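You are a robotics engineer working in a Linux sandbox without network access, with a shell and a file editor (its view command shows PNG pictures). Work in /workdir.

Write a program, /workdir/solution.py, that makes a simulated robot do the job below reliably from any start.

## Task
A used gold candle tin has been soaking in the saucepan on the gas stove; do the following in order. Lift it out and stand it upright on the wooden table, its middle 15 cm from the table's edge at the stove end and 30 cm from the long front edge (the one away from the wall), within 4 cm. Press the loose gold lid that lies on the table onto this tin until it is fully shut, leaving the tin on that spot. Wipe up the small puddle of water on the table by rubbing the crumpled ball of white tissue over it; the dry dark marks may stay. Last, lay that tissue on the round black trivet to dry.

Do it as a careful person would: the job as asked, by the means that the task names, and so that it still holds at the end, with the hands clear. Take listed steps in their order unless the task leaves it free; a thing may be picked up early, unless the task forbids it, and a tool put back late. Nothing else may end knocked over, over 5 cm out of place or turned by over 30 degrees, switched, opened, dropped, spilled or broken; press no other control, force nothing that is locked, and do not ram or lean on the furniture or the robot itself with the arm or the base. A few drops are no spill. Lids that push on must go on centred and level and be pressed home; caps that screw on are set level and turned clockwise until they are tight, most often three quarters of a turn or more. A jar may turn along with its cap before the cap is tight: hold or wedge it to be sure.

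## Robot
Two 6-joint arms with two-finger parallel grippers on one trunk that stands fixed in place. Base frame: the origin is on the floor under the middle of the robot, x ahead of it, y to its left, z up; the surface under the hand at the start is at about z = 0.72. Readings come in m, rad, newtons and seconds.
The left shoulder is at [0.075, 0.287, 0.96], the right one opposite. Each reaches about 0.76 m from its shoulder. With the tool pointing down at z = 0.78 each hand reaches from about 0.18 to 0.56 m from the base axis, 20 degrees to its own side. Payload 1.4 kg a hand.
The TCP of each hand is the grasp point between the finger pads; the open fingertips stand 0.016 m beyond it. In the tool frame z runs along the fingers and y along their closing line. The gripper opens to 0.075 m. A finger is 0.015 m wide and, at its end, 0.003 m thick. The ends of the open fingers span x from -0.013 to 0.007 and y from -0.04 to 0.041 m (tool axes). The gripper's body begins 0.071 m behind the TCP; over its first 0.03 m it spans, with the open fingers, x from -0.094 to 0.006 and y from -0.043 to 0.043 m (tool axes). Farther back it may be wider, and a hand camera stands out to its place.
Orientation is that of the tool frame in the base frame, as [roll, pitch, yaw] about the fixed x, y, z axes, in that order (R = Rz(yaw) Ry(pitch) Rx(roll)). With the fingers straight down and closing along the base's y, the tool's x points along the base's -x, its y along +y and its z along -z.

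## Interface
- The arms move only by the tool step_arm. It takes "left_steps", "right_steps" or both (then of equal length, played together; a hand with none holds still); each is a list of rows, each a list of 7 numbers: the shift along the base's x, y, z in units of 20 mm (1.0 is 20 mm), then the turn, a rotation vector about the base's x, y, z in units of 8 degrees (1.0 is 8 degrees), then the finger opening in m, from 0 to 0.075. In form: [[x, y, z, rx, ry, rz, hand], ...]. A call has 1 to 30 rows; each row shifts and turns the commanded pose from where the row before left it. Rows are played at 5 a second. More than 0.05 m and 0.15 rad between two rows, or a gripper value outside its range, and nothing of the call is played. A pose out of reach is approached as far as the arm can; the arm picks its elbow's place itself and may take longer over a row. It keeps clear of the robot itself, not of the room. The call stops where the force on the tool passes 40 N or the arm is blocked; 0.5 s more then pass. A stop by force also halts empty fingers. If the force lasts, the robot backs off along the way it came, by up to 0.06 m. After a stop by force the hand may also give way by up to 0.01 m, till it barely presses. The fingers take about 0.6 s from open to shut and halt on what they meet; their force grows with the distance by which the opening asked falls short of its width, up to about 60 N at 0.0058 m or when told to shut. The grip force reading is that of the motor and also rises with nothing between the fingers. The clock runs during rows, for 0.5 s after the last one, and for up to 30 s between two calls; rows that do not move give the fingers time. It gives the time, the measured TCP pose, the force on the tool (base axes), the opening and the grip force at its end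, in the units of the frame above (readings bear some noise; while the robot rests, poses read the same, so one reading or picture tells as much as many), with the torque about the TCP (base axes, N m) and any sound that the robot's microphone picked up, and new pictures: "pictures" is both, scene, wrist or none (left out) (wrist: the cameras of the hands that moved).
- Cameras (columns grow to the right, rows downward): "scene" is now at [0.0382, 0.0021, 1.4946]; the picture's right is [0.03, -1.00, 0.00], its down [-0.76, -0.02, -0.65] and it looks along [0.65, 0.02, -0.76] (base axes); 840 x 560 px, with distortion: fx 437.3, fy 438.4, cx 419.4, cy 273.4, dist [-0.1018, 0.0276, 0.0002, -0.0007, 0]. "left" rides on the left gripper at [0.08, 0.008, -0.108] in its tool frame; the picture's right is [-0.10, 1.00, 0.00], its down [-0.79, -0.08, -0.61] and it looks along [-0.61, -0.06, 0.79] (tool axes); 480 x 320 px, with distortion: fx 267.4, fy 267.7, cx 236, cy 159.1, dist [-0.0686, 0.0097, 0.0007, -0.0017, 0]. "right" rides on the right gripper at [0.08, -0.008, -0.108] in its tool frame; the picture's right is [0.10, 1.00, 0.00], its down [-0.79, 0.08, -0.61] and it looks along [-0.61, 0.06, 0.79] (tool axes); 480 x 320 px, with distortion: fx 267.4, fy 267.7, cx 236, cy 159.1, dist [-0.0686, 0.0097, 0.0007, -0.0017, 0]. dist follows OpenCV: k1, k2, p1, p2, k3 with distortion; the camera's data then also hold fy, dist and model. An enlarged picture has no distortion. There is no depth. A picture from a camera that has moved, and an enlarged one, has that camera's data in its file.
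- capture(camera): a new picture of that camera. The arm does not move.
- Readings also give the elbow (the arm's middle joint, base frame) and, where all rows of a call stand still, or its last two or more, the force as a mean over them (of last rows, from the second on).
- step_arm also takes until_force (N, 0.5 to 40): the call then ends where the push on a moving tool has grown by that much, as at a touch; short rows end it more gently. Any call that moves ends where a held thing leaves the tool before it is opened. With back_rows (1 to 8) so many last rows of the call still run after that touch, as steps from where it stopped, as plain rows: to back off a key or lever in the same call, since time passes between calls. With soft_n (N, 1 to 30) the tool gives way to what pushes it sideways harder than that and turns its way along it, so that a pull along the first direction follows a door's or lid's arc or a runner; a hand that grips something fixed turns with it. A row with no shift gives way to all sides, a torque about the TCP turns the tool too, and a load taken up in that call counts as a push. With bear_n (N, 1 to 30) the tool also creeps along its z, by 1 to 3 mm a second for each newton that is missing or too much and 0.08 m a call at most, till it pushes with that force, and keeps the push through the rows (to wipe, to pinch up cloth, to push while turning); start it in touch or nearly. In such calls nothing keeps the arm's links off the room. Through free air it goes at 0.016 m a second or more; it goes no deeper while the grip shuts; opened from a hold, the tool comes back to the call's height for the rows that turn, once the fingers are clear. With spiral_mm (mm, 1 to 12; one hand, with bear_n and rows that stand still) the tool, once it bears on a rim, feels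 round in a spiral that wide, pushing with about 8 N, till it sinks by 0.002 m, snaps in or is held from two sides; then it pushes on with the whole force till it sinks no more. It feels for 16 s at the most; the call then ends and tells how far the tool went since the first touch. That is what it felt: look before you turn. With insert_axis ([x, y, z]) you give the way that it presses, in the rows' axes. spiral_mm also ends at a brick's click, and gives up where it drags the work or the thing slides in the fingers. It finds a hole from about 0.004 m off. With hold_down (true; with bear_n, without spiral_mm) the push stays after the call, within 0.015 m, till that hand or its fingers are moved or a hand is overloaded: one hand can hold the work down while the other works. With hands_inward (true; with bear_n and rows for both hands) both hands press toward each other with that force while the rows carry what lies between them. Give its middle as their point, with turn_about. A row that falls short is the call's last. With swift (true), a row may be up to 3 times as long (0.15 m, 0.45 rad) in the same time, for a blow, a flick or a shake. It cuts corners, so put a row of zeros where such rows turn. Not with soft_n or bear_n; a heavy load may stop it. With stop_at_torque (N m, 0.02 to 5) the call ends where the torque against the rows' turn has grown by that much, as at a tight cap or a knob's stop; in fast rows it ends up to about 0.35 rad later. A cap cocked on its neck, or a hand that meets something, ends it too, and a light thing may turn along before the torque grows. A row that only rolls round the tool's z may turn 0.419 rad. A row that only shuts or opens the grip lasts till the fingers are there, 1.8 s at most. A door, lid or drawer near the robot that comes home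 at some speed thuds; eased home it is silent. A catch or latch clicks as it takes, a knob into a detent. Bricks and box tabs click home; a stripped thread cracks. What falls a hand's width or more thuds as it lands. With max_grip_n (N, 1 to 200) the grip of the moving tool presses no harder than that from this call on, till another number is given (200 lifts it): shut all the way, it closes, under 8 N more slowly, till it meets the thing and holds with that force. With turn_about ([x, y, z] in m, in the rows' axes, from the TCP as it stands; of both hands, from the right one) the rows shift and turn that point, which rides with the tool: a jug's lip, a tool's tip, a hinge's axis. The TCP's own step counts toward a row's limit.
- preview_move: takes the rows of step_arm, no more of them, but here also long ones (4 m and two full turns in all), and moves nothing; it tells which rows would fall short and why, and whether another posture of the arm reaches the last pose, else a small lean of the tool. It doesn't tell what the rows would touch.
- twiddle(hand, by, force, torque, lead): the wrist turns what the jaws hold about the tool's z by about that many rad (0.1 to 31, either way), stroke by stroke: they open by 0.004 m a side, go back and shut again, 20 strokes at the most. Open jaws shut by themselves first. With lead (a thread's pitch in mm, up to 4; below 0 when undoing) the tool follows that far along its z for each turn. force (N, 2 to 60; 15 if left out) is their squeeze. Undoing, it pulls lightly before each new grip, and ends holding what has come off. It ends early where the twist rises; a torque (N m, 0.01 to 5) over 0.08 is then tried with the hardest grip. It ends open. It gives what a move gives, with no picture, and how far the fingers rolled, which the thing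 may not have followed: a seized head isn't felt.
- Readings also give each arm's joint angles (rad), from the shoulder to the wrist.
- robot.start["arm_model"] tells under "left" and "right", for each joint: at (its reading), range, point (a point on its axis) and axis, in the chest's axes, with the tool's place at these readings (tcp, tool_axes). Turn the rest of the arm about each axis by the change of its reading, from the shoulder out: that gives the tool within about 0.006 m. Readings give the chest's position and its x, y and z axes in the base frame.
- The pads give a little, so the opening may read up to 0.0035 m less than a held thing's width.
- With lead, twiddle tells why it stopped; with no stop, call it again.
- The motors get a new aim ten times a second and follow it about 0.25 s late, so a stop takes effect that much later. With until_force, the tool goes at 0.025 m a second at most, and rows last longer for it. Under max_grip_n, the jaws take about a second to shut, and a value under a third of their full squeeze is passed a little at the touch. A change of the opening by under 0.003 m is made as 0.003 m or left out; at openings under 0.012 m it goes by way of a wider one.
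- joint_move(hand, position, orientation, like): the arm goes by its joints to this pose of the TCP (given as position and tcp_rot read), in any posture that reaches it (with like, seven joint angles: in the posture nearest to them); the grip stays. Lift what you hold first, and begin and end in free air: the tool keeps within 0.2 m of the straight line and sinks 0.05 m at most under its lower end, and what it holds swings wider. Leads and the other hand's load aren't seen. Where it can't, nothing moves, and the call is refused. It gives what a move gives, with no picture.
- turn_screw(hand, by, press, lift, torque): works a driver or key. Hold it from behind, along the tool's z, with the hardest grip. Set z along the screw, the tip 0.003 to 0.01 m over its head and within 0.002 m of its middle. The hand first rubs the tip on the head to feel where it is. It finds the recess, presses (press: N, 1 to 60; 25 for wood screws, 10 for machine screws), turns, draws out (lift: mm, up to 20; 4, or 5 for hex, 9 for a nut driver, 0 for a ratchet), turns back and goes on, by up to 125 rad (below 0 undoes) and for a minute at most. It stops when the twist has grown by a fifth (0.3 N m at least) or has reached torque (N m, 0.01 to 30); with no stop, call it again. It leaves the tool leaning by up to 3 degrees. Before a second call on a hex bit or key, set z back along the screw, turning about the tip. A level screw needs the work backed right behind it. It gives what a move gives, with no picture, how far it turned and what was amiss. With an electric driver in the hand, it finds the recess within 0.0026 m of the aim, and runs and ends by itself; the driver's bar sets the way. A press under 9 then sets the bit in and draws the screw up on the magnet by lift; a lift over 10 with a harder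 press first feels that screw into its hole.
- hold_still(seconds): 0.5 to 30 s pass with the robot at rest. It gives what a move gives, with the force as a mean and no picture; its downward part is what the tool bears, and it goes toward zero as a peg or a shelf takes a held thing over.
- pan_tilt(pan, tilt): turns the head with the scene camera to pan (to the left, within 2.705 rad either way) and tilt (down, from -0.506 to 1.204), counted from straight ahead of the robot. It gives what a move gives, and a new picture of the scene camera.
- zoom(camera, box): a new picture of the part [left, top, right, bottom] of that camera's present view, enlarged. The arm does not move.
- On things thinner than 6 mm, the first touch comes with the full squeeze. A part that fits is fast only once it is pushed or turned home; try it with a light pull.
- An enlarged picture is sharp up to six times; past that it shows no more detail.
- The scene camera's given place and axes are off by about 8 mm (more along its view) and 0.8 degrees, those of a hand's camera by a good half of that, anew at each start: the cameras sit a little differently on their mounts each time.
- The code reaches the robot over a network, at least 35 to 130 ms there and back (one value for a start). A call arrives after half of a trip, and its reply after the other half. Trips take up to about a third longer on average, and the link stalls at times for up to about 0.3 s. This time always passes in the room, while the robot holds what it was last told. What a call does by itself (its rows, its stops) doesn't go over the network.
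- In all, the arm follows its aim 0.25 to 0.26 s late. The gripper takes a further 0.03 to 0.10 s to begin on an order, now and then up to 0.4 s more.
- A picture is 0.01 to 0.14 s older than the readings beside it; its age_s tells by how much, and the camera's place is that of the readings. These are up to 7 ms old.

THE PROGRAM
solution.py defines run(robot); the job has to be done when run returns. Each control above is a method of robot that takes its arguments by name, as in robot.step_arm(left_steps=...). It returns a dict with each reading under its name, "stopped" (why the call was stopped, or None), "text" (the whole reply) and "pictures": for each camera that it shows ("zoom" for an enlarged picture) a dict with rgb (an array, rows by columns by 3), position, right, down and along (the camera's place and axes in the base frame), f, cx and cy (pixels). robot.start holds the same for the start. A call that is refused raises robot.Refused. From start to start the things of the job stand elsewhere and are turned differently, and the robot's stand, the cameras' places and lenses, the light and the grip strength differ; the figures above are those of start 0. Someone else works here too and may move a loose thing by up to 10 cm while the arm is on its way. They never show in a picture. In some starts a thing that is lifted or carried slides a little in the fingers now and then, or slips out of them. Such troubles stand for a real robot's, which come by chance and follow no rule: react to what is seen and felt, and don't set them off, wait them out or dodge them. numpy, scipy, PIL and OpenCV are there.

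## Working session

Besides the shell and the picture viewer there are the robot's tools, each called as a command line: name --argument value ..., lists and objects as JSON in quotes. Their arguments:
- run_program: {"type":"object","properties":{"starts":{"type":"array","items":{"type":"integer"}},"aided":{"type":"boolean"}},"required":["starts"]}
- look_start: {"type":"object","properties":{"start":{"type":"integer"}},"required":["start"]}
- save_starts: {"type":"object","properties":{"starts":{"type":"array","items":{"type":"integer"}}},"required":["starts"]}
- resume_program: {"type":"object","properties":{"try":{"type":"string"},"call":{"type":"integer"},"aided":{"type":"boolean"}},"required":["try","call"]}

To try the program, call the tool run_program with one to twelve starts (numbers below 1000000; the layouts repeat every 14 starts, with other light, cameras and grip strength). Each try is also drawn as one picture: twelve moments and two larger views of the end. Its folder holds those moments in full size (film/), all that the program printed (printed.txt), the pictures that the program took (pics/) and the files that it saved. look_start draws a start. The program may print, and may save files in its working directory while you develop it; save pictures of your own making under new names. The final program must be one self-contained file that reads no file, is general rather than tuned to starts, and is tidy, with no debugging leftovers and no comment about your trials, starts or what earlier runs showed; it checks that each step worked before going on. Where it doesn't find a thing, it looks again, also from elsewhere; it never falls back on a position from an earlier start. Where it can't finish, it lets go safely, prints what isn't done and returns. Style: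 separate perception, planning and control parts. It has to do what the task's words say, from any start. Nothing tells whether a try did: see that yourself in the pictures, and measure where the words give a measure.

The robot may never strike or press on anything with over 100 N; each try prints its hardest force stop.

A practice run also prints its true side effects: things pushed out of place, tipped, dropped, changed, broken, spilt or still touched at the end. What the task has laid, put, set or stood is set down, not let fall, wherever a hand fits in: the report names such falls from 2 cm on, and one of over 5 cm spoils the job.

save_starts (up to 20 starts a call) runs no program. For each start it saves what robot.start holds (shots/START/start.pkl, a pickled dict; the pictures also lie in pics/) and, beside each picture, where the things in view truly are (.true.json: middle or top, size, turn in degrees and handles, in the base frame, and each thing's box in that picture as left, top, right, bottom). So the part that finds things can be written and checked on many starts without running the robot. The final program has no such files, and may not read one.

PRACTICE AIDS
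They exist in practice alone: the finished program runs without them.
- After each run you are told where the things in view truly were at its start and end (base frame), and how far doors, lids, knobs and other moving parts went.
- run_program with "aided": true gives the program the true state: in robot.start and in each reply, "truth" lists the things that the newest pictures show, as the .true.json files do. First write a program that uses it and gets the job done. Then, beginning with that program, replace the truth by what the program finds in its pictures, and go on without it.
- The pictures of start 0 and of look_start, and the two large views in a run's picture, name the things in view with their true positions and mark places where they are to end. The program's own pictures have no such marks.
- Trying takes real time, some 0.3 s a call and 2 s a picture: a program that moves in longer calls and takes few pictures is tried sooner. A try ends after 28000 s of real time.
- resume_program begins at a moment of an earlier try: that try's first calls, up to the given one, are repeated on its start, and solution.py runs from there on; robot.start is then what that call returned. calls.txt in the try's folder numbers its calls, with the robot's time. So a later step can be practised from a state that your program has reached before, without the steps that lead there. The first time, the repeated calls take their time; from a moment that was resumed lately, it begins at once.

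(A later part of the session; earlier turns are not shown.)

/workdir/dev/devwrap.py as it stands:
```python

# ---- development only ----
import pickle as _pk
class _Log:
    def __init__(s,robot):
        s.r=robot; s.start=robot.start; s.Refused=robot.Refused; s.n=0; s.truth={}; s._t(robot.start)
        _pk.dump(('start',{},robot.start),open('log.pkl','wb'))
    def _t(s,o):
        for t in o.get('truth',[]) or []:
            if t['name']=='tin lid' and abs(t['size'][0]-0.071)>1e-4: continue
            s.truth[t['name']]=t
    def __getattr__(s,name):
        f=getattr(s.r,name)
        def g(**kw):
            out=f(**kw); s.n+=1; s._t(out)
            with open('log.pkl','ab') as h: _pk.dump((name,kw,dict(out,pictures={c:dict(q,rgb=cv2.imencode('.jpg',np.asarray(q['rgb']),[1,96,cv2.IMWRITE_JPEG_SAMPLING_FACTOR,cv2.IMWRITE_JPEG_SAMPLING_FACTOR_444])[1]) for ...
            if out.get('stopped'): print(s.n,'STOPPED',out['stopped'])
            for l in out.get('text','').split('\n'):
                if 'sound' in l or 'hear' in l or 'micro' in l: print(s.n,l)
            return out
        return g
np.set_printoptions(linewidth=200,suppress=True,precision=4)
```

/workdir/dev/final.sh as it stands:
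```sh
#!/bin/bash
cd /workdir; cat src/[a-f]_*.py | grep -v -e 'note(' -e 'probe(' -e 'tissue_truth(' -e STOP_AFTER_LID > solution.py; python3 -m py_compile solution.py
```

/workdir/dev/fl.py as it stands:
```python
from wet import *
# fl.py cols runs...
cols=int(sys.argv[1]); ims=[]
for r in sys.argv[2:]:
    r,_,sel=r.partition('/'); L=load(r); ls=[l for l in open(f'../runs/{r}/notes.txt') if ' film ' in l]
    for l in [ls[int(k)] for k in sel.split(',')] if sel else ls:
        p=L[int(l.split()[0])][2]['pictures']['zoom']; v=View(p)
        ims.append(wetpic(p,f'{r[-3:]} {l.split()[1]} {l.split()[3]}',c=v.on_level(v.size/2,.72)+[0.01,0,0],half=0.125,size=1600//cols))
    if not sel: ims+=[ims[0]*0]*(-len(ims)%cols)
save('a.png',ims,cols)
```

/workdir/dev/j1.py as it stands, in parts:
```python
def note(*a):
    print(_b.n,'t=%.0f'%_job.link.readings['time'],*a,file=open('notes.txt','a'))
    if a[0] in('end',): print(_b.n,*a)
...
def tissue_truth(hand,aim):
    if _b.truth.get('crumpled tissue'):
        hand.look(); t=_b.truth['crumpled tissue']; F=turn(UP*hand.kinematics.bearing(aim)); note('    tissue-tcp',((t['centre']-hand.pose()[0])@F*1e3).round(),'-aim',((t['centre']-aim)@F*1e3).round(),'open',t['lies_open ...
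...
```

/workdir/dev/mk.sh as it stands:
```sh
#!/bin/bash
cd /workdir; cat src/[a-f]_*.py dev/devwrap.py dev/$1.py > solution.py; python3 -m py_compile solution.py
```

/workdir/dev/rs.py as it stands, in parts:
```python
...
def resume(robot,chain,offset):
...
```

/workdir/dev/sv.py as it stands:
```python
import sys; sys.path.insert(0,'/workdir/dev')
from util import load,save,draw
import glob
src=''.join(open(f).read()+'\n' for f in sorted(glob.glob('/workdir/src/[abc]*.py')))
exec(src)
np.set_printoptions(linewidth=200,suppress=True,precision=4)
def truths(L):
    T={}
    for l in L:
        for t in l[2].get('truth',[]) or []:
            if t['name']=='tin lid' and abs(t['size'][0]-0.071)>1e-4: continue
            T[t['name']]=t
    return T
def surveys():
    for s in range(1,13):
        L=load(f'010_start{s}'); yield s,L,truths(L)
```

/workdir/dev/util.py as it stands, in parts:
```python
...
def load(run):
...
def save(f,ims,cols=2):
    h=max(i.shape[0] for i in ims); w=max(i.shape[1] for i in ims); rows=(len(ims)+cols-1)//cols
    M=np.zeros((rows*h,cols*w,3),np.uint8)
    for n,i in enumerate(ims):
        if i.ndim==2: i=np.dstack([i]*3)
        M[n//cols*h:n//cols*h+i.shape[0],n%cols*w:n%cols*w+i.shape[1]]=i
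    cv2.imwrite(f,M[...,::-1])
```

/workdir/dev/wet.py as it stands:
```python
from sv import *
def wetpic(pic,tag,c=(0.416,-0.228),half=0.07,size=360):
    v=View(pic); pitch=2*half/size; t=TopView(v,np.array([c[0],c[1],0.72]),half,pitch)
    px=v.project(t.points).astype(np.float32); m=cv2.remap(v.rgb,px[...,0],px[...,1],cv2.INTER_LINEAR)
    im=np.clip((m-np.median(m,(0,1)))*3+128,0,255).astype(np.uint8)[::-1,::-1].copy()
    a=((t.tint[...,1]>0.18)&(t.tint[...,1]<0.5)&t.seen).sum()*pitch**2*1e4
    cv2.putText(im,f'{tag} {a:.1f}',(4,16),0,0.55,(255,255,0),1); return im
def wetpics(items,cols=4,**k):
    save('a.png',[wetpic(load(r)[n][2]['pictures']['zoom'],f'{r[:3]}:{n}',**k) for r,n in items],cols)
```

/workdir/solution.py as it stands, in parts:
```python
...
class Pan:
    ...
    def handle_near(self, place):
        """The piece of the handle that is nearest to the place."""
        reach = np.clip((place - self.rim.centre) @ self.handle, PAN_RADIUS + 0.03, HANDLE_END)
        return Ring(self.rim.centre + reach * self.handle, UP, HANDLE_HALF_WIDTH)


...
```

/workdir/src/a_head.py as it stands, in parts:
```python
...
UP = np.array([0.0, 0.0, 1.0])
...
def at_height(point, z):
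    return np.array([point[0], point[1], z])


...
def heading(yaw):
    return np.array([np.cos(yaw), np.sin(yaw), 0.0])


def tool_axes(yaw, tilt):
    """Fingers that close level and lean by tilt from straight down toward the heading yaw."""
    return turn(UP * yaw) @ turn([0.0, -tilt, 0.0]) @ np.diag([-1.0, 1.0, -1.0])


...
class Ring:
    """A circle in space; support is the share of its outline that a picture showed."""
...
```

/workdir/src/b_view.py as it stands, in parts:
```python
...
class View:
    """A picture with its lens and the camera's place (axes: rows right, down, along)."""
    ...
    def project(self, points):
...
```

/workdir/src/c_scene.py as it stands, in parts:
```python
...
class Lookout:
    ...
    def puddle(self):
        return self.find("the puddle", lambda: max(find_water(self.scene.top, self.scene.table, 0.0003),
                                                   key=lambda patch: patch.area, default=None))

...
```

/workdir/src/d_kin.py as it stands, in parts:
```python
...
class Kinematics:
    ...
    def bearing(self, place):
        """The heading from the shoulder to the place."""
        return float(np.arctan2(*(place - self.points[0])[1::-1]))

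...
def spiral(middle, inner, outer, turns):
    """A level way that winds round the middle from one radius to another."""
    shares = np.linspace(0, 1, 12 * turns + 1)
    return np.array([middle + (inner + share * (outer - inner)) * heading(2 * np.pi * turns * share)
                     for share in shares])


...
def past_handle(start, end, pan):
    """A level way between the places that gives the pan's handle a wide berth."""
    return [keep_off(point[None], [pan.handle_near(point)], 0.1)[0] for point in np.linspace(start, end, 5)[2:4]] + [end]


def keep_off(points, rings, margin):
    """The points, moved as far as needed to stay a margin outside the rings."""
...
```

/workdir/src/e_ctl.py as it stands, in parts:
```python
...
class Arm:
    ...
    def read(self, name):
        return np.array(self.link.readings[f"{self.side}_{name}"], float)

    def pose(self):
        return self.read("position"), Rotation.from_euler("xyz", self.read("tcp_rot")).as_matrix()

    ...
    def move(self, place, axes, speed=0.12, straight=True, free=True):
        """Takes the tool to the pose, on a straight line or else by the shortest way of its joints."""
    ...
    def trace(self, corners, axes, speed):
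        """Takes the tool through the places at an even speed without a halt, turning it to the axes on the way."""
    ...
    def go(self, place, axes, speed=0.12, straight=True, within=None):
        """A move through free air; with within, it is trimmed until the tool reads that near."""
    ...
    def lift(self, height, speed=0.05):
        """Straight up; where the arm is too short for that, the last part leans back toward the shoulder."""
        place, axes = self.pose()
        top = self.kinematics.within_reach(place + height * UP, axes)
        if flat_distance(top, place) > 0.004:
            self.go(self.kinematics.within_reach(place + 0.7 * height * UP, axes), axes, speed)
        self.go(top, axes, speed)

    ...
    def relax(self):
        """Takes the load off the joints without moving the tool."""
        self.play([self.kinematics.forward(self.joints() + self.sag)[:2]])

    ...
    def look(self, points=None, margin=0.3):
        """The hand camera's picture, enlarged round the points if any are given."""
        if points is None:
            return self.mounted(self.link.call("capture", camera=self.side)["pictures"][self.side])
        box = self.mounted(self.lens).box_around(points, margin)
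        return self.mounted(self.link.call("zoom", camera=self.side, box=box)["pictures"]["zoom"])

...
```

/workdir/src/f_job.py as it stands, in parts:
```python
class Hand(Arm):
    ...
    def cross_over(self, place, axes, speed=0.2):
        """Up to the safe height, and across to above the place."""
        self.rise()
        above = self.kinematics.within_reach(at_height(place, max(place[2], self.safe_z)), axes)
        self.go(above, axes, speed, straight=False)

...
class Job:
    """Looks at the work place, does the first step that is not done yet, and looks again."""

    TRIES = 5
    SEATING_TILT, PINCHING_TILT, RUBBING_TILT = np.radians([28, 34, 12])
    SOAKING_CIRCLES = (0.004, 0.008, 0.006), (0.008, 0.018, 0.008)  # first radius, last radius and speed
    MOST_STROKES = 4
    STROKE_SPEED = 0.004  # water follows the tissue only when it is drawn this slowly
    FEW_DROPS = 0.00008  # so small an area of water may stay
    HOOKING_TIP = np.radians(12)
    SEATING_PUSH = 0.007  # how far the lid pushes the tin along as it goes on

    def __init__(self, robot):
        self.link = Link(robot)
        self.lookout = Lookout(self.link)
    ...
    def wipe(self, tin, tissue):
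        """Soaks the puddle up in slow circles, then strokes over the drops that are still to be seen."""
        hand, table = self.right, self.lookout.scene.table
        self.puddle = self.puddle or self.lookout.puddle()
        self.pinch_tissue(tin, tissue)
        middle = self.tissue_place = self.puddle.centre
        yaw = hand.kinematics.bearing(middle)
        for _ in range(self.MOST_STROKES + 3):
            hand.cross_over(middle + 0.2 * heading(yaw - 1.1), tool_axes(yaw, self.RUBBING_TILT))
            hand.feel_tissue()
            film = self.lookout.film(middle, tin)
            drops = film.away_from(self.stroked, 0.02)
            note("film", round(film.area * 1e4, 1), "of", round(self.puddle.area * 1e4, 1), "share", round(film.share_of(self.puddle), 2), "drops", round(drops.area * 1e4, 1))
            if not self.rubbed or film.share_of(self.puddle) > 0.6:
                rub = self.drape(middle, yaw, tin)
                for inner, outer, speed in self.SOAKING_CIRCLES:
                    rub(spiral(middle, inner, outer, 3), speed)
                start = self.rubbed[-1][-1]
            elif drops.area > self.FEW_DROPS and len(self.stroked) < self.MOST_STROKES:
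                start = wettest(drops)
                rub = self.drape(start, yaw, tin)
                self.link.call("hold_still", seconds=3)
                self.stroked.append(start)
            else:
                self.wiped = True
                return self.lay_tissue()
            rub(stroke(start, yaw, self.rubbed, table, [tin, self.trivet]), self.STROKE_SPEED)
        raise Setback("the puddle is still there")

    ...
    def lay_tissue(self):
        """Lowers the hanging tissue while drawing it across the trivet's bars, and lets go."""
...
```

View /workdir/dev/a.png

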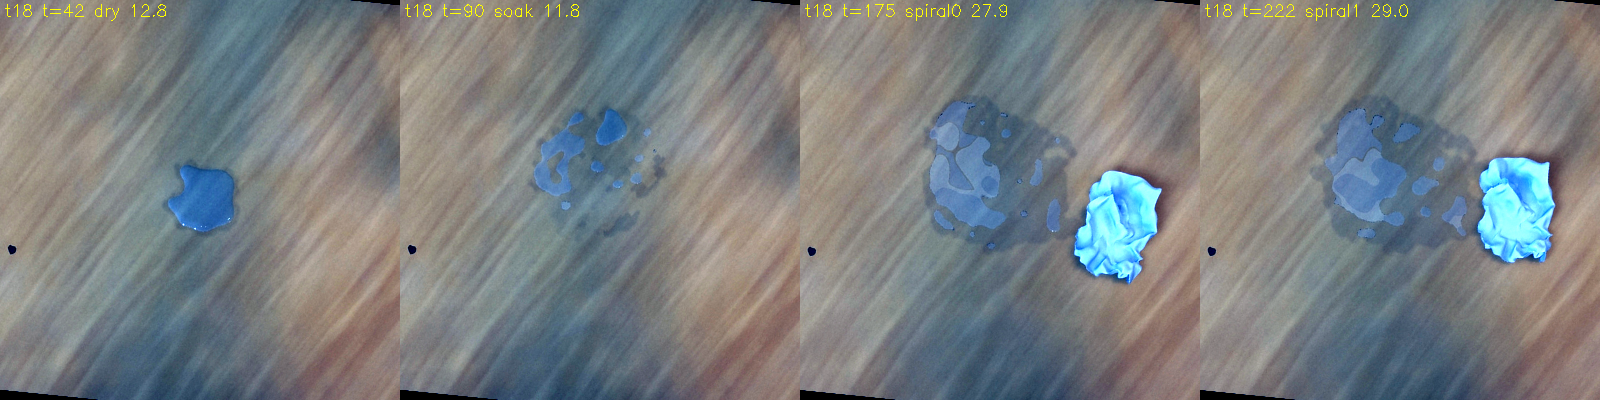

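```bash
cd /workdir/dev; cat > t18.py <<'E'
from wet import *
ims=[]
for r,n in (('049_start18',28),('049_start18',49),('050_start18',22),('050_start18',41)):
    p=load(r)[n][2]['pictures']['zoom']; v=View(p); c=v.project(np.array([0.405,-0.2,0.72])).astype(int)
    im=np.asarray(p['rgb'])[c[1]-150:c[1]+110,c[0]-130:c[0]+170]
    ims.append(cv2.resize(im,None,fx=2.6,fy=2.6,interpolation=cv2.INTER_CUBIC))
save('a.png',ims,2)
E
python3 t18.py
```

```text
(no output)
```

View /workdir/dev/a.png

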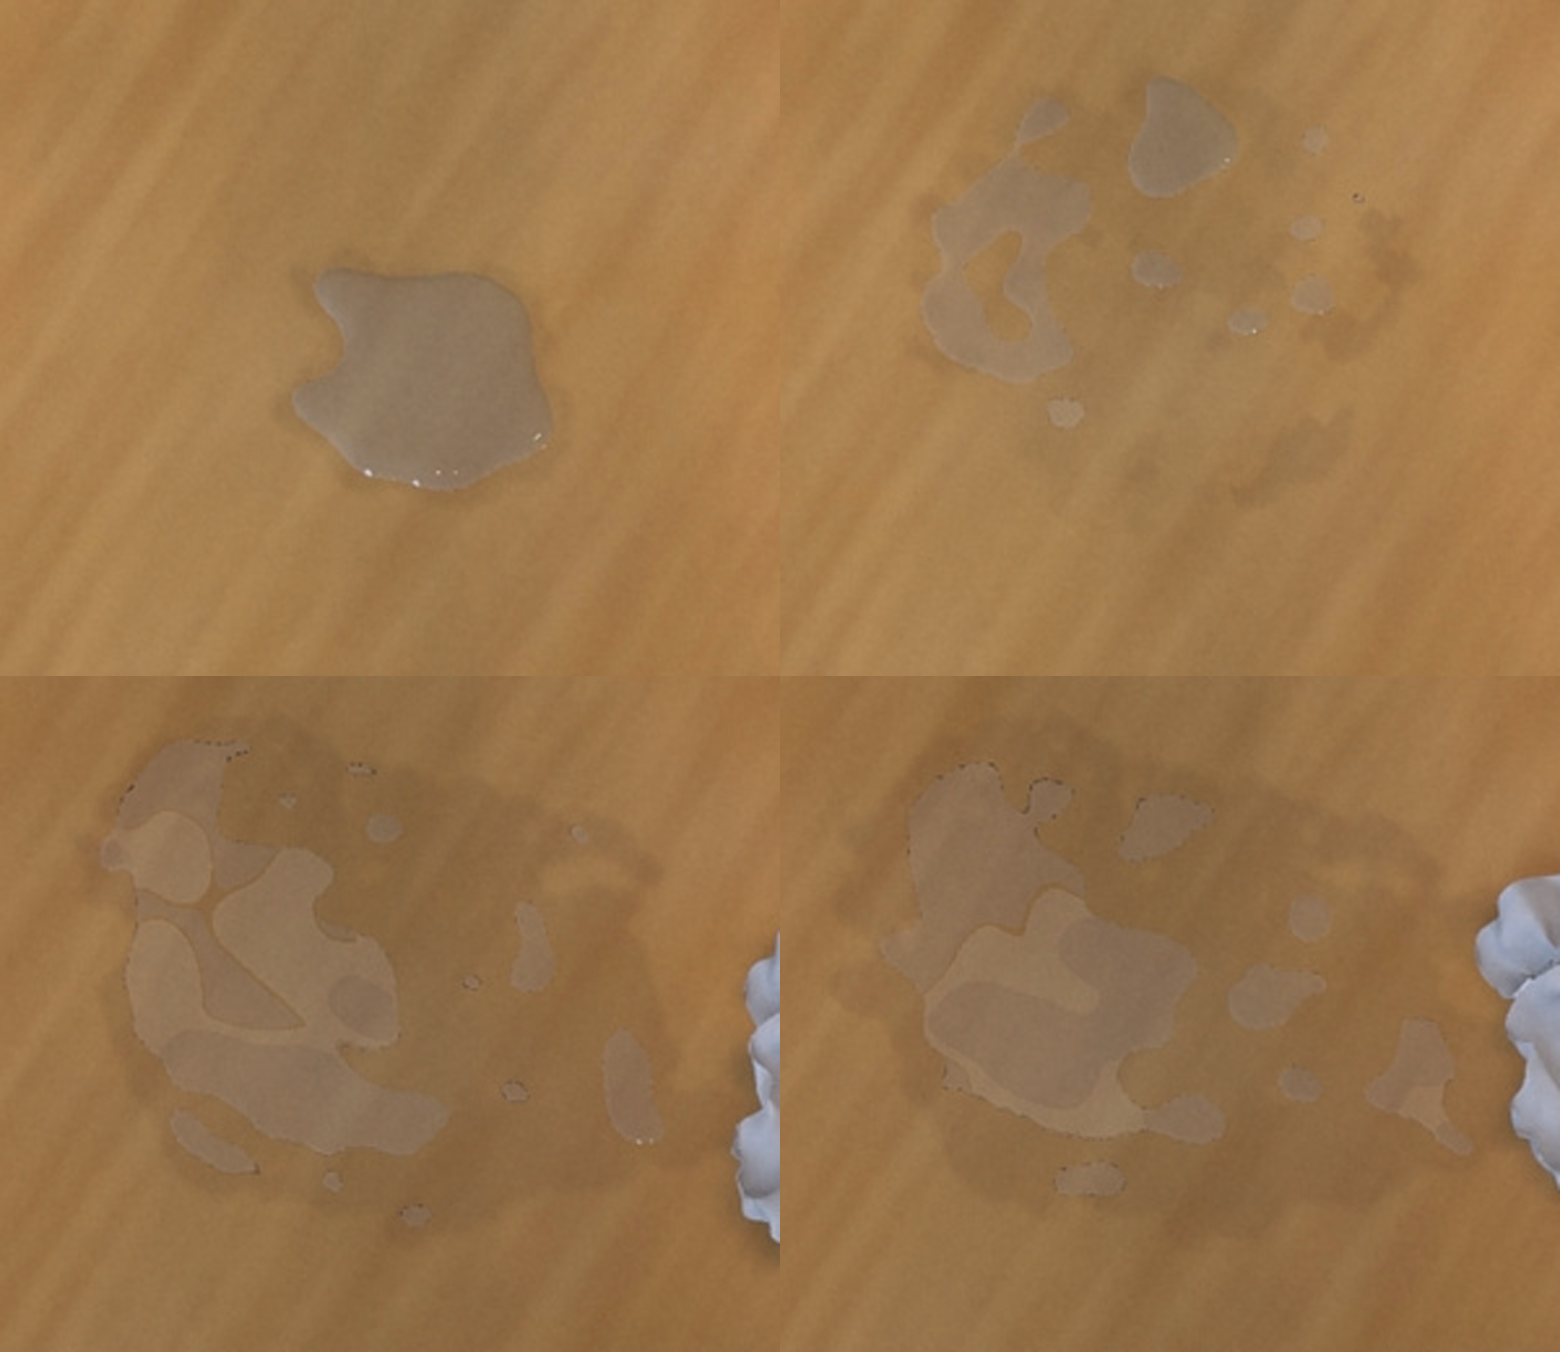

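```bash
cd /workdir; cat > dev/k3.py <<'E'
exec(open('/workdir/dev/rs.py').read())
def run(robot):
    job=resume(robot,[('049_start18',58)],[0.0204,-0.0153,-0.0021]); hand,lo,W,r=job.right,job.lookout,job.puddle.centre,np.radians
    tin=Ring(np.array([0.6,0.1,0.77]),UP,0.03); yaw=hand.kinematics.bearing(W); H=heading(yaw); S=heading(yaw+np.pi/2); ax=tool_axes(yaw,r(3)); T=ax@[0,0,0.016]
    def truth(): hand.look(); return np.array(_b.truth['crumpled tissue']['centre'])
    def film(tag):
        hand.cross_over(W+0.2*heading(yaw-1.1),ax); f=lo.film(W,tin); note('film',tag,round(f.area*1e4,1)); return f
    M=W+hand.offset-T+[0.015,0.012,0]; v,depth=0.01,0.006
    G=at_height(truth(),0.72+hand.offset[2])-T
    hand.go(G+0.004*UP,ax,0.04); hand.move(G-depth*UP,ax,0.03,free=False); note('down',hand.pose()[0]-G,hand.read('ft_force'))
    for a,b,n in ((0.005,0.03,2),(0.03,0.066,3)):
        hand.trace(spiral(M,a,b,n)-depth*UP,ax,v); note('at',hand.pose()[0]-M,hand.read('ft_force')); tissue_truth(hand,M)
    hand.trace([M+0.07*heading(a)-depth*UP for a in (-0.4,-0.8,-1.2)]+[M+0.11*heading(-1.8)-depth*UP],ax,0.02); tissue_truth(hand,M)
    hand.relax(); hand.lift(0.04); truth(); film('slow')
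E
dev/mk.sh k3
```

```text
(no output)
```

resume_program --try "049_start18" --call 58 --aided true

```text
start 18: the program ran to its end; ended at 251 s after 34 calls; force stops 0; side effects: none; picture: runs/051_start18/film.png
truly, at the start (base frame, m): used tin middle [0.389, 0.234, 0.775], turned -45.0 degrees; table middle top [0.601, -0.177, 0.72], turned -45.0 degrees; crumpled tissue middle [0.658, -0.156, 0.729], its own corners [[0.613, -0.15, 0.726], [0.663, -0.19, 0.72], [0.699, -0.158, 0.72], [0.656, -0.124, 0.721]], 61% lying open; trivet top [0.601, -0.442, 0.738], turned -17.0 degrees; saucepan middle [0.431, 0.176, 0.785], turned -57.0 degrees; gas knob middle [0.272, 0.213, 0.644], turned to -0.0 degrees (shut 0.0, open -120.0); tin lid middle [0.58, -0.042, 0.726], turned -45.0 degrees; pen cap middle [0.623, 0.198, 0.724], turned -108.0 degrees; bottle cap middle [0.691, 0.158, 0.772], turned -37.0 degrees; tin lid middle [0.677, 0.226, 0.769], turned -47.0 degrees; tin lid middle [0.704, 0.104, 0.769], turned -51.0 degrees; fineliner pen middle [0.66, 0.188, 0.724], turned -108.0 degrees; oil bottle middle [0.691, 0.158, 0.749], turned -37.0 degrees; candle tin middle [0.677, 0.226, 0.747], turned -47.0 degrees; tin lid middle [0.701, 0.036, 0.751], turned -43.0 degrees; bottle cap middle [0.716, 0.165, 0.772], turned 75.0 degrees
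truly, at the end (base frame, m): used tin middle [0.389, 0.234, 0.775], turned -45.0 degrees; table middle top [0.601, -0.177, 0.72], turned -45.0 degrees; crumpled tissue middle [0.409, -0.32, 0.724], its own corners [[0.379, -0.308, 0.731], [0.4, -0.335, 0.721], [0.441, -0.326, 0.723], [0.42, -0.298, 0.725]], 38% lying open; trivet top [0.601, -0.442, 0.738], turned -17.0 degrees; trivet middle [0.601, -0.442, 0.729], turned -17.0 degrees; tin lid middle [0.58, -0.042, 0.726], turned -45.0 degrees; lighter middle [0.69, -0.062, 0.726], turned -15.0 degrees; scale power button middle [0.842, -0.195, 0.744], slid to -0.0 (shut 0.0, open 0.001); scale tare button middle [0.855, -0.205, 0.744], slid to -0.0 (shut 0.0, open 0.001); saucepan middle [0.431, 0.176, 0.785], turned -57.0 degrees; lighter button middle [0.726, -0.065, 0.726], slid to -0.0 (shut 0.0, open 0.004); paper tissue middle [0.921, -0.334, 0.72], its own corners [[0.861, -0.374, 0.72], [0.958, -0.396, 0.72], [0.981, -0.293, 0.72], [0.883, -0.271, 0.72]], 100% lying open; wooden stick middle [0.835, -0.08, 0.765], turned -63.0 degrees; notebook cover middle [0.939, -0.389, 0.726], turned to -0.0 degrees (shut 0.0, open 178.0); notebook middle [0.939, -0.389, 0.723], turned -30.0 degrees; kitchen scale middle [0.87, -0.136, 0.741], turned -37.0 degrees
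truly, parts that move: gas knob turns from 0 (shut) to -120 (open) degrees: -0 at the start, -0 to -0 on the way, -0 at the end; scale power button slides from 0 (shut) to 1 (open) mm: -0 at the start, -0 to -0 on the way, -0 at the end; scale tare button slides from 0 (shut) to 1 (open) mm: -0 at the start, -0 to -0 on the way, -0 at the end; notebook cover turns from 0 (shut) to 178 (open) degrees: -0 at the start, -0 to -0 on the way, -0 at the end; lighter button slides from 0 (shut) to 4 (open) mm: -0 at the start, -0 to -0 on the way, -0 at the end
```

```bash
cd /workdir/dev; cat ../runs/051_start18/notes.txt; python3 fl.py 4 049_start18/0,1 050_start18/0 051_start18
```

```text
3 t=108 down [ 0.0001 -0.0001  0.0022] [-6.1 -0.7  6.5]
7 t=134 at [ 0.0233 -0.0063  0.0027] [-5.  -1.5  4.2]
8 t=134     tissue-tcp [  2.  -3. -13.] -aim [ 23. -14. -10.] open 0.36 z 0.7366 0.016
24 t=236 at [ 0.0614 -0.0036  0.003 ] [-5.8 -1.6  1.9]
25 t=236     tissue-tcp [ -0.  -2. -12.] -aim [ 59. -19.  -9.] open 0.39 z 0.7369 0.016
28 t=245     tissue-tcp [  4.   0. -12.] -aim [-46. -96. -10.] open 0.38 z 0.7363 0.016
34 t=251 film slow 32.9
```

View /workdir/dev/a.png

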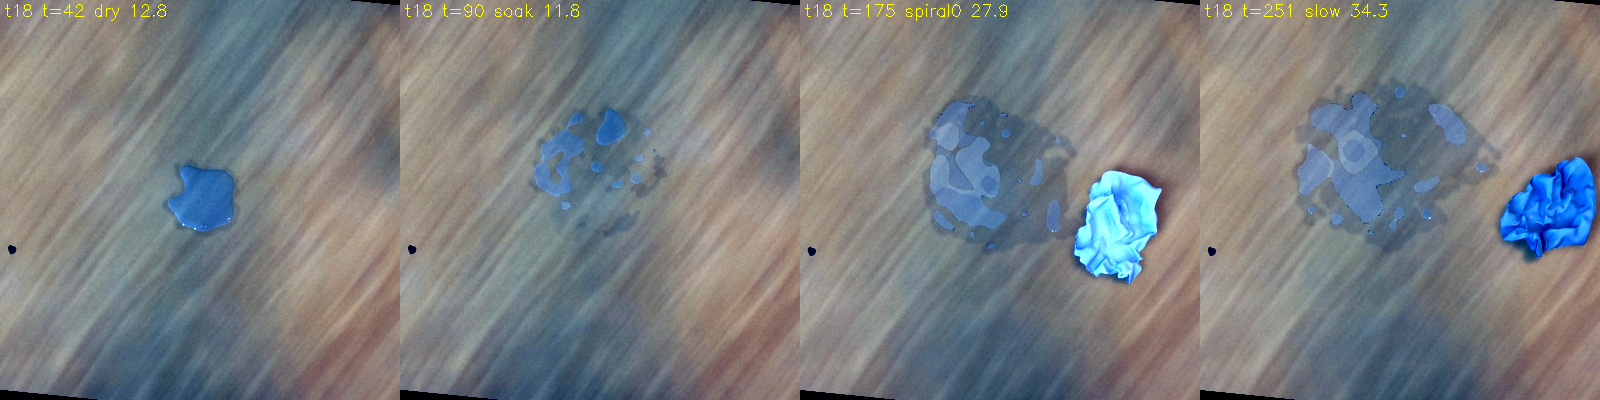

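```bash
cd /workdir/dev; cat t17.py; cat > t18.py <<'E'
from wet import *
ims=[]
for r,ns in (('049_start18',(26,27,47,48,57)),('050_start18',(1,6,13,22,41)),('051_start18',(1,8,25,28,34))):
    L=load(r)
    for n in ns:
        p=list(L[n][2]['pictures'].values())[0]; im=cv2.resize(np.asarray(p['rgb']),(330,220)).copy(); cv2.putText(im,f'{r[:3]}:{n}',(4,16),0,0.55,(255,255,0),1); ims.append(im)
save('a.png',ims,5)
E
python3 t18.py
```

```text
from sv import *
import glob,os
ims=[]
def lin(x): x=x/255; return np.where(x<.04045,x/12.92,((x+.055)/1.055)**2.4)
for r in sys.argv[1:]:
    L=load(r); out=[]
    zs=[(i,l) for i,l in enumerate(L) if l[0]=='zoom' and l[1]['camera']=='scene']
    c=None; rows=[]
    for i,l in enumerate(L):
        t=[t for t in l[2].get('truth',[]) or [] if 'tissue' in t['name']]
        if t: c=np.array(t[0]['centre'])
        if l[0]=='zoom' and l[1]['camera']=='scene' and t:
            v=View(l[2]['pictures']['zoom']); px=v.project(c)
            if not v.inside(px,40): continue
            T=TopView(v,c,0.05,0.0005); p=v.project(T.points).astype(np.float32); m=cv2.remap(blur(v.rgb,1),p[...,0],p[...,1],1)
            mask=(m[...,2]>0.8*m[...,0])&(m[...,1]>100)
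            if mask.sum()<1500: continue
            R,G,B=np.moveaxis(v.rgb,-1,0); wood=(R>66)&(G<.88*R)&(G>.6*R)&(B<.75*G)
            if wood.mean()<0.05: continue
            w=np.median(G[wood]); rows.append((i,round(float(c[2]),2),int(np.percentile(m[mask][:,1],90)),int(w),round(float(lin(np.percentile(m[mask][:,1],90))/lin(w)),2))); out.append(m.astype(np.uint8))
    print(r,rows)
    ims+= [out[0],out[-1]] if out else []
save('a.png',ims,8)
```

View /workdir/dev/a.png

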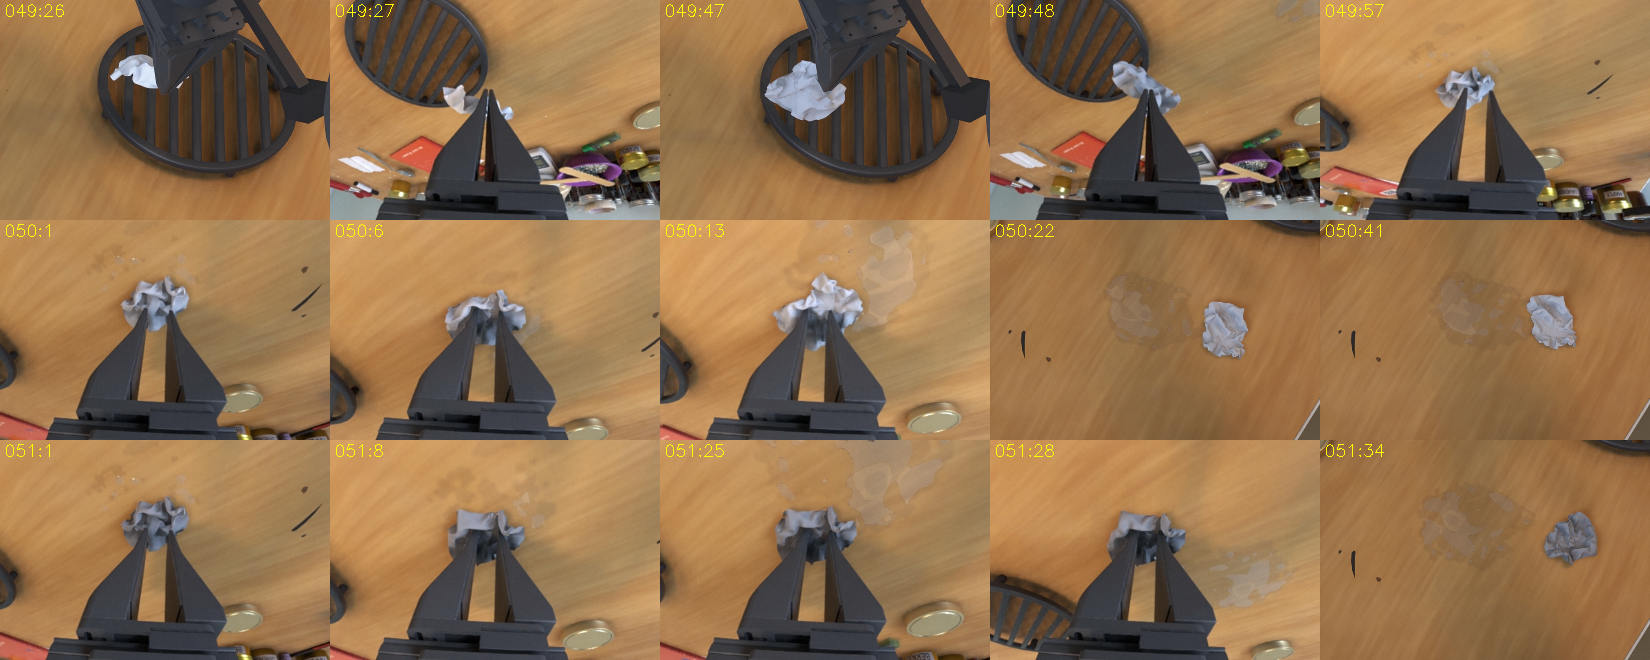

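```bash
cd /workdir; python3 - <<'E'
import re
p='src/d_kin.py'; s=open(p).read()
s=s.replace('''    return [keep_off(point[None], [pan.handle_near(point)], 0.1)[0] for point in np.linspace(start, end, 5)[2:4]] + [end]
''','''    between = np.linspace(start, end, 5)[2:4]
    return [keep_off(point[None], [pan.handle_near(point)], 0.1)[0] for point in between] + [end]
''')
open(p,'w').write(s)
p='src/f_job.py'; s=open(p).read()
s=s.replace("MOST_STROKES = 4","MOST_STROKES = 3")
s=s.replace('''            else:
                self.wiped = True
                return self.lay_tissue()
''','''            else:
                if film.area > self.FEW_DROPS:
                    print(f"The soaked tissue leaves drops and a thin film on {film.area * 1e4:.0f} square cm")
                self.wiped = True
                return self.lay_tissue()
''')
open(p,'w').write(s)
E
dev/final.sh; awk 'length>120{print FILENAME": "FNR": "length}' solution.py; python3 -m pyflakes solution.py 2>&1 | head; python3 - <<'E'
import ast,collections
src=open('/workdir/solution.py').read(); t=ast.parse(src)
loads=collections.Counter()
for n in ast.walk(t):
    if isinstance(n,ast.Name) and isinstance(n.ctx,ast.Load): loads[n.id]+=1
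    if isinstance(n,ast.Attribute) and isinstance(n.ctx,ast.Load): loads[n.attr]+=1
for n in ast.walk(t):
    if isinstance(n,(ast.FunctionDef,ast.ClassDef)) and not loads[n.name]: print('unused def',n.name)
    if isinstance(n,ast.alias) and not loads[(n.asname or n.name)]: print('unused import',n.name)
    if isinstance(n,ast.Name) and isinstance(n.ctx,ast.Store) and not loads[n.id] and n.id!='_': print('unused name',n.id,n.lineno)
    if isinstance(n,ast.Attribute) and isinstance(n.ctx,ast.Store) and not loads[n.attr]: print('unused attr',n.attr,n.lineno)
    if isinstance(n,ast.FunctionDef):
        L={m.id for m in ast.walk(n) if isinstance(m,ast.Name) and isinstance(m.ctx,ast.Load)}
        for m in ast.walk(n):
            if isinstance(m,ast.Name) and isinstance(m.ctx,ast.Store) and m.id not in L and m.id!='_': print('unused local',n.name,m.id)
        for a in n.args.args:
            if a.arg not in L and a.arg!='self': print('unused arg',n.name,a.arg)
import builtins
defined={n.id for n in ast.walk(t) if isinstance(n,ast.Name) and isinstance(n.ctx,ast.Store)}|{n.name for n in ast.walk(t) if isinstance(n,(ast.FunctionDef,ast.ClassDef,ast.ExceptHandler))}|{n.arg for n in ast.walk(t) if isinstance(n,ast.arg)}|{(n.asname or n.name) for n in ast.walk(t) if isinstance(n,ast.alias)}|set(dir(builtins))
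print('undefined',{n.id for n in ast.walk(t) if isinstance(n,ast.Name)}-defined)
E
grep -n -i -e truth -e 'open(' -e pickle -e 'print(' solution.py; wc -l solution.py
```

```text
python3.13: No module named pyflakes
unused arg lid_edges _place
undefined set()
1470:                    print(f"The soaked tissue leaves drops and a thin film on {film.area * 1e4:.0f} square cm")
1546:                print(f"Setback: {setback}")
1551:            print(f"Not done: {name}")
1555 solution.py
```

run_program --starts '[100,101]'

```text
start 100: the program ran to its end; ended at 405 s after 193 calls; force stops 0; side effects: none; picture: runs/052_start100/film.png
truly, at the start (base frame, m): used tin middle [0.389, 0.234, 0.775], turned -45.0 degrees; table middle top [0.601, -0.177, 0.72], turned -45.0 degrees; crumpled tissue middle [0.658, -0.156, 0.729], its own corners [[0.613, -0.15, 0.726], [0.663, -0.19, 0.72], [0.699, -0.158, 0.72], [0.656, -0.124, 0.721]], 61% lying open; trivet top [0.583, -0.314, 0.738], turned 45.0 degrees; saucepan middle [0.431, 0.176, 0.785], turned -57.0 degrees; gas knob middle [0.272, 0.213, 0.644], turned to -0.0 degrees (shut 0.0, open -120.0); tin lid middle [0.58, -0.042, 0.726], turned -45.0 degrees; pen cap middle [0.623, 0.198, 0.724], turned -108.0 degrees; trivet middle [0.583, -0.314, 0.729], turned 45.0 degrees; bottle cap middle [0.691, 0.158, 0.772], turned -37.0 degrees; tin lid middle [0.677, 0.226, 0.769], turned -47.0 degrees; tin lid middle [0.704, 0.104, 0.769], turned -51.0 degrees; fineliner pen middle [0.66, 0.188, 0.724], turned -108.0 degrees; oil bottle middle [0.691, 0.158, 0.749], turned -37.0 degrees; tin lid middle [0.701, 0.036, 0.751], turned -43.0 degrees; candle tin middle [0.677, 0.226, 0.747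], turned -47.0 degrees
truly, at the end (base frame, m): used tin middle [0.443, -0.086, 0.747], turned -80.0 degrees; table middle top [0.601, -0.177, 0.72], turned -45.0 degrees; crumpled tissue middle [0.596, -0.298, 0.746], its own corners [[0.57, -0.275, 0.746], [0.602, -0.302, 0.738], [0.617, -0.301, 0.746], [0.611, -0.28, 0.747]], 26% lying open; trivet top [0.583, -0.314, 0.738], turned 45.0 degrees; saucepan middle [0.431, 0.176, 0.785], turned -57.0 degrees; gas knob middle [0.272, 0.213, 0.644], turned to -0.0 degrees (shut 0.0, open -120.0)
truly, parts that move: gas knob turns from 0 (shut) to -120 (open) degrees: -0 at the start, -0 to -0 on the way, -0 at the end; lighter button slides from 0 (shut) to 4 (open) mm: -0 at the start, -0 to -0 on the way, -0 at the end; notebook cover turns from 0 (shut) to 178 (open) degrees: -0 at the start, -0 to -0 on the way, -0 at the end
The soaked tissue leaves drops and a thin film on 11 square cm

start 101: the program ran to its end; ended at 476 s after 245 calls; force stops 0; side effects: none; picture: runs/052_start101/film.png
truly, at the start (base frame, m): used tin middle [0.424, 0.198, 0.775], turned -45.0 degrees; table middle top [0.636, -0.212, 0.72], turned -45.0 degrees; crumpled tissue middle [0.694, -0.192, 0.729], its own corners [[0.648, -0.185, 0.726], [0.698, -0.226, 0.72], [0.734, -0.194, 0.72], [0.691, -0.159, 0.721]], 61% lying open; saucepan middle [0.467, 0.141, 0.785], turned -57.0 degrees; tin lid middle [0.615, -0.078, 0.726], turned -45.0 degrees; gas knob middle [0.308, 0.178, 0.644], turned to -0.0 degrees (shut 0.0, open -120.0)
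truly, at the end (base frame, m): used tin middle [0.487, -0.128, 0.747], turned -107.0 degrees; table middle top [0.636, -0.212, 0.72], turned -45.0 degrees; crumpled tissue middle [0.619, -0.37, 0.743], its own corners [[0.592, -0.358, 0.741], [0.62, -0.383, 0.738], [0.652, -0.389, 0.739], [0.622, -0.353, 0.746]], 31% lying open; trivet top [0.607, -0.387, 0.738], turned 22.0 degrees; saucepan middle [0.467, 0.141, 0.785], turned -57.0 degrees
truly, parts that move: gas knob turns from 0 (shut) to -120 (open) degrees: -0 at the start, -0 to -0 on the way, -0 at the end; lighter button slides from 0 (shut) to 4 (open) mm: -0 at the start, -0 to -0 on the way, -0 at the end; scale power button slides from 0 (shut) to 1 (open) mm: -0 at the start, -0 to -0 on the way, -0 at the end; notebook cover turns from 0 (shut) to 178 (open) degrees: -0 at the start, -0 to -0 on the way, -0 at the end
Setback: the left hand does not reach [ 0.471 -0.128  0.909]
The soaked tissue leaves drops and a thin film on 14 square cm
```

View /workdir/runs/052_start101/film.png

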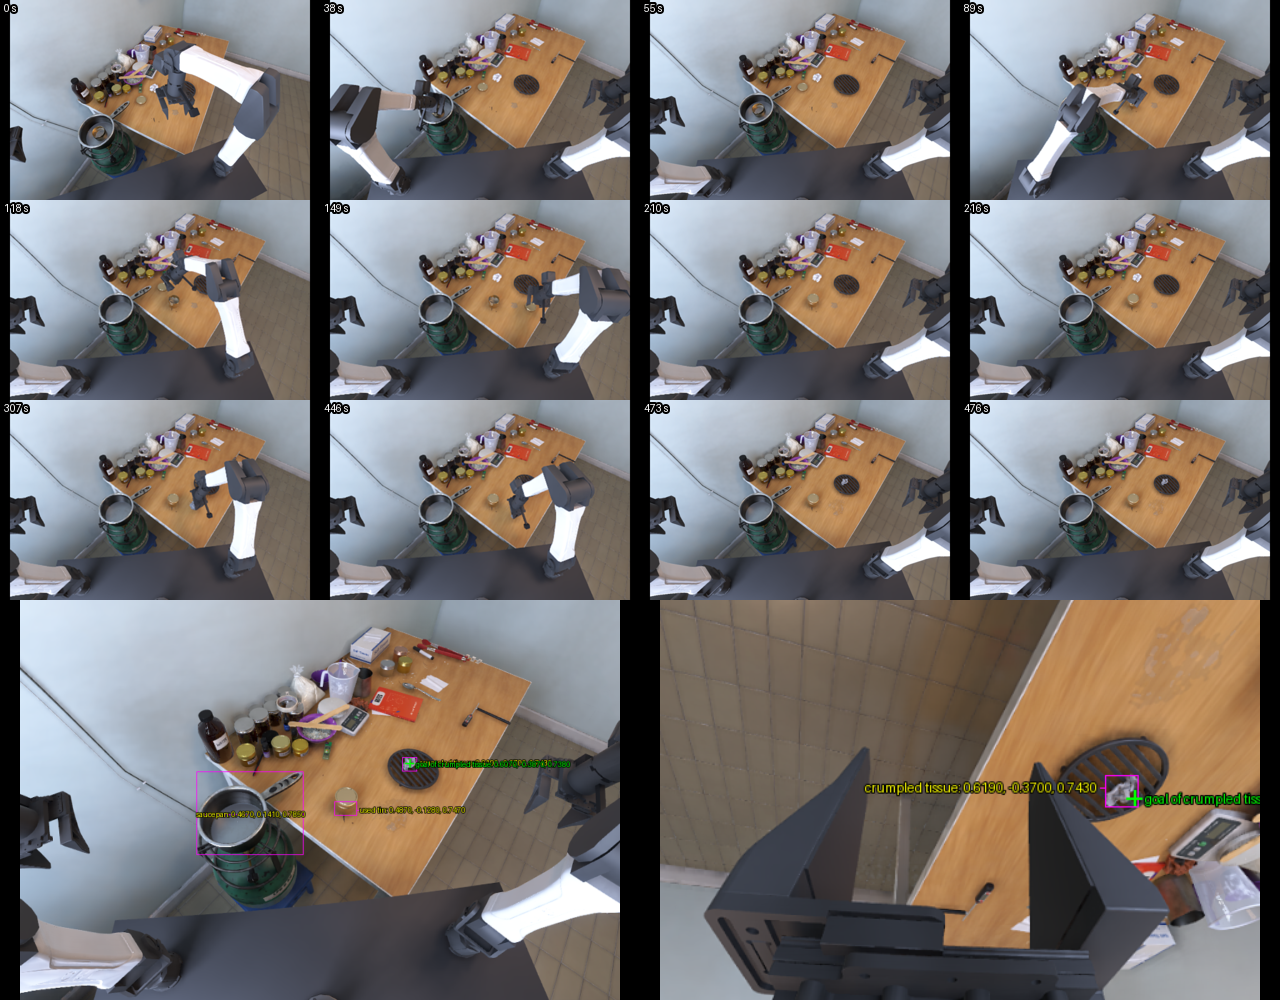

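```bash
cd /workdir; ls runs/052_start101 runs/052_start101/film; ls runs/052_start101/pics | grep png | tr '\n' ' '; sed -n 1,75p runs/052_start101/calls.txt | tr '\n' ';'
```

```text
runs/052_start101:
calls.txt
film
film.png
pics
printed.txt
solution.py

runs/052_start101/film:
00_0s.png
01_38s.png
02_55s.png
03_89s.png
04_118s.png
05_149s.png
06_210s.png
07_216s.png
08_307s.png
09_446s.png
10_473s.png
11_476s.png
000_left.png 000_right.png 000_scene.png 003_scene.png 004_zoom.png 008_zoom.png 013_zoom.png 015_zoom.png 017_zoom.png 023_zoom.png 042_scene.png 043_zoom.png 044_zoom.png 048_zoom.png 050_zoom.png 053_zoom.png 055_zoom.png 060_zoom.png 065_zoom.png 083_scene.png 084_zoom.png 085_scene.png 086_zoom.png 090_zoom.png 094_zoom.png 097_zoom.png 099_zoom.png 101_zoom.png 122_zoom.png 124_zoom.png 126_zoom.png 128_zoom.png 133_zoom.png 137_zoom.png 140_zoom.png 146_zoom.png 150_zoom.png 170_scene.png 171_zoom.png 172_scene.png 173_zoom.png 174_scene.png 175_zoom.png 176_scene.png 179_right.png 181_right.png 196_zoom.png 207_right.png 228_zoom.png 233_right.png 242_zoom.png 246_right.png 255_zoom.png 260_right.png 269_zoom.png 271_scene.png 272_zoom.png 280_scene.png 281_zoom.png 282_scene.png 283_zoom.png 284_scene.png 285_zoom.png 1 1.6 s step_arm;2 5.0 s step_arm;3 6.2 s pan_tilt;4 6.7 s zoom;5 13.7 s step_arm;6 15.5 s step_arm;7 15.6 s zoom;8 17.6 s step_arm;9 20.0 s step_arm;10 21.2 s step_arm;11 21.3 s zoom;12 23.6 s step_arm;13 23.7 s zoom;14 25.0 s step_arm;15 25.1 s zoom;16 27.9 s step_arm;17 29.9 s step_arm;18 32.4 s step_arm;19 32.4 s zoom;20 33.9 s step_arm;21 36.3 s step_arm;22 37.5 s step_arm;23 38.5 s step_arm;24 39.5 s step_arm;25 40.5 s step_arm;26 41.5 s step_arm;27 42.7 s step_arm;28 43.9 s step_arm;29 44.7 s step_arm;30 46.3 s step_arm;31 48.3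 s step_arm;32 50.1 s step_arm;33 53.5 s step_arm;34 54.5 s pan_tilt;35 54.9 s zoom;36 55.2 s zoom;37 60.6 s step_arm;38 61.9 s step_arm;39 61.9 s zoom;40 64.5 s step_arm;41 64.6 s zoom;42 65.8 s step_arm;43 65.9 s zoom;44 67.0 s step_arm;45 67.1 s zoom;46 70.0 s step_arm;47 71.8 s step_arm;48 74.2 s step_arm;49 74.2 s zoom;50 78.1 s step_arm;51 79.1 s step_arm;52 81.1 s step_arm;53 81.2 s zoom;54 82.5 s step_arm;55 83.7 s step_arm;56 84.9 s step_arm;57 86.1 s step_arm;58 87.1 s step_arm;59 88.0 s step_arm;60 89.2 s step_arm;61 90.8 s step_arm;62 91.6 s step_arm;63 93.7 s step_arm;64 95.7 s step_arm;65 97.8 s step_arm;66 104.0 s step_arm;67 105.1 s pan_tilt;68 105.5 s zoom;69 106.8 s pan_tilt;70 107.2 s zoom;71 111.3 s step_arm;72 112.5 s step_arm;73 112.6 s zoom;74 113.8 s step_arm;75 117.2 s step_arm;
```

```bash
cd /workdir/dev; grep -h -e gap -e film ../runs/032_start32/notes.txt ../runs/034_start32/notes.txt ../runs/031_start32/notes.txt; awk '/^def run\(robot\)/{n=NR} {a[NR]=$0} END{for(i=n;i<=NR;i++) print a[i]}' ../runs/034_start32/solution.py | tail -n 12 | cut -c1-240; python3 t17.py 031_start32 031_start18 049_start18 049_start32
```

```text
28 t=52 gap 0.0019 5.1
47 t=102 gap 0.0019 5.2
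50 t=106 film rub0 14.2
64 t=132 film rub1 13.2
68 t=137 gap 0.0011 52.0
73 t=148 film squeezed 13.2
2 t=152 film begin 13.2
18 t=171 gap 0.0007
27 t=185 film squeezed 13.1
36 t=209 film dab 13.0
46 t=96 film soaked 16.8
64 t=126 film rub1 16.8
        eye.go(C-0.04*E+h*UP,tool_axes(ey,r(52))); eye.look(Ring(C+0.01*UP,UP,0.04).points(8),0.1); note('peek','close',eye.pose()[0])
    eye.go(*home)
    D=W+hand.offset+0.055*S-0.035*H
    hand.travel(D+0.15*UP,axes); lo.enlarge(D+0.1*UP,0.1); T=np.array(_b.truth['crumpled tissue']['centre']); note('T',T,hand.pose()[0])
    ax=tool_axes(eye.kinematics.bearing(T),r(70)); G=T-0.02*UP+0.012*ax[:,2]
    eye.go(G-0.09*E,ax); eye.look(); eye.go(G,ax,0.05,within=0.004); eye.look(); hand.look()
    note('gap',eye.fingers(0.0,max_grip_n=200)); job.link.call('hold_still',seconds=5); eye.look(); hand.look()
    eye.fingers(OPEN); eye.go(G-0.09*E,ax); eye.look(); eye.go(*home)
    film('squeezed')
    P=wettest(f)-0.03*H+hand.offset-axes@TIP
    hand.travel(P+0.06*UP+0.035*H,axes); hand.go(P-0.002*UP,axes,0.04); job.link.call('hold_still',seconds=12); peek('held')
    film('dab')
031_start32 [(5, 0.73, 214, 114, 4.02)]
031_start18 [(5, 0.73, 222, 118, 4.05)]
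049_start18 [(5, 0.73, 222, 118, 4.06), (26, 0.82, 229, 117, 4.44), (47, 0.81, 181, 117, 2.63), (79, 0.83, 180, 117, 2.57)]
049_start32 [(5, 0.73, 214, 115, 3.96), (27, 0.8, 217, 113, 4.23), (48, 0.8, 183, 113, 2.87), (60, 0.8, 170, 113, 2.44), (72, 0.8, 173, 113, 2.54), (84, 0.8, 173, 113, 2.53), (108, 0.73, 166, 122, 1.98), (120, 0.73, 167, 122, 2.0)]
```

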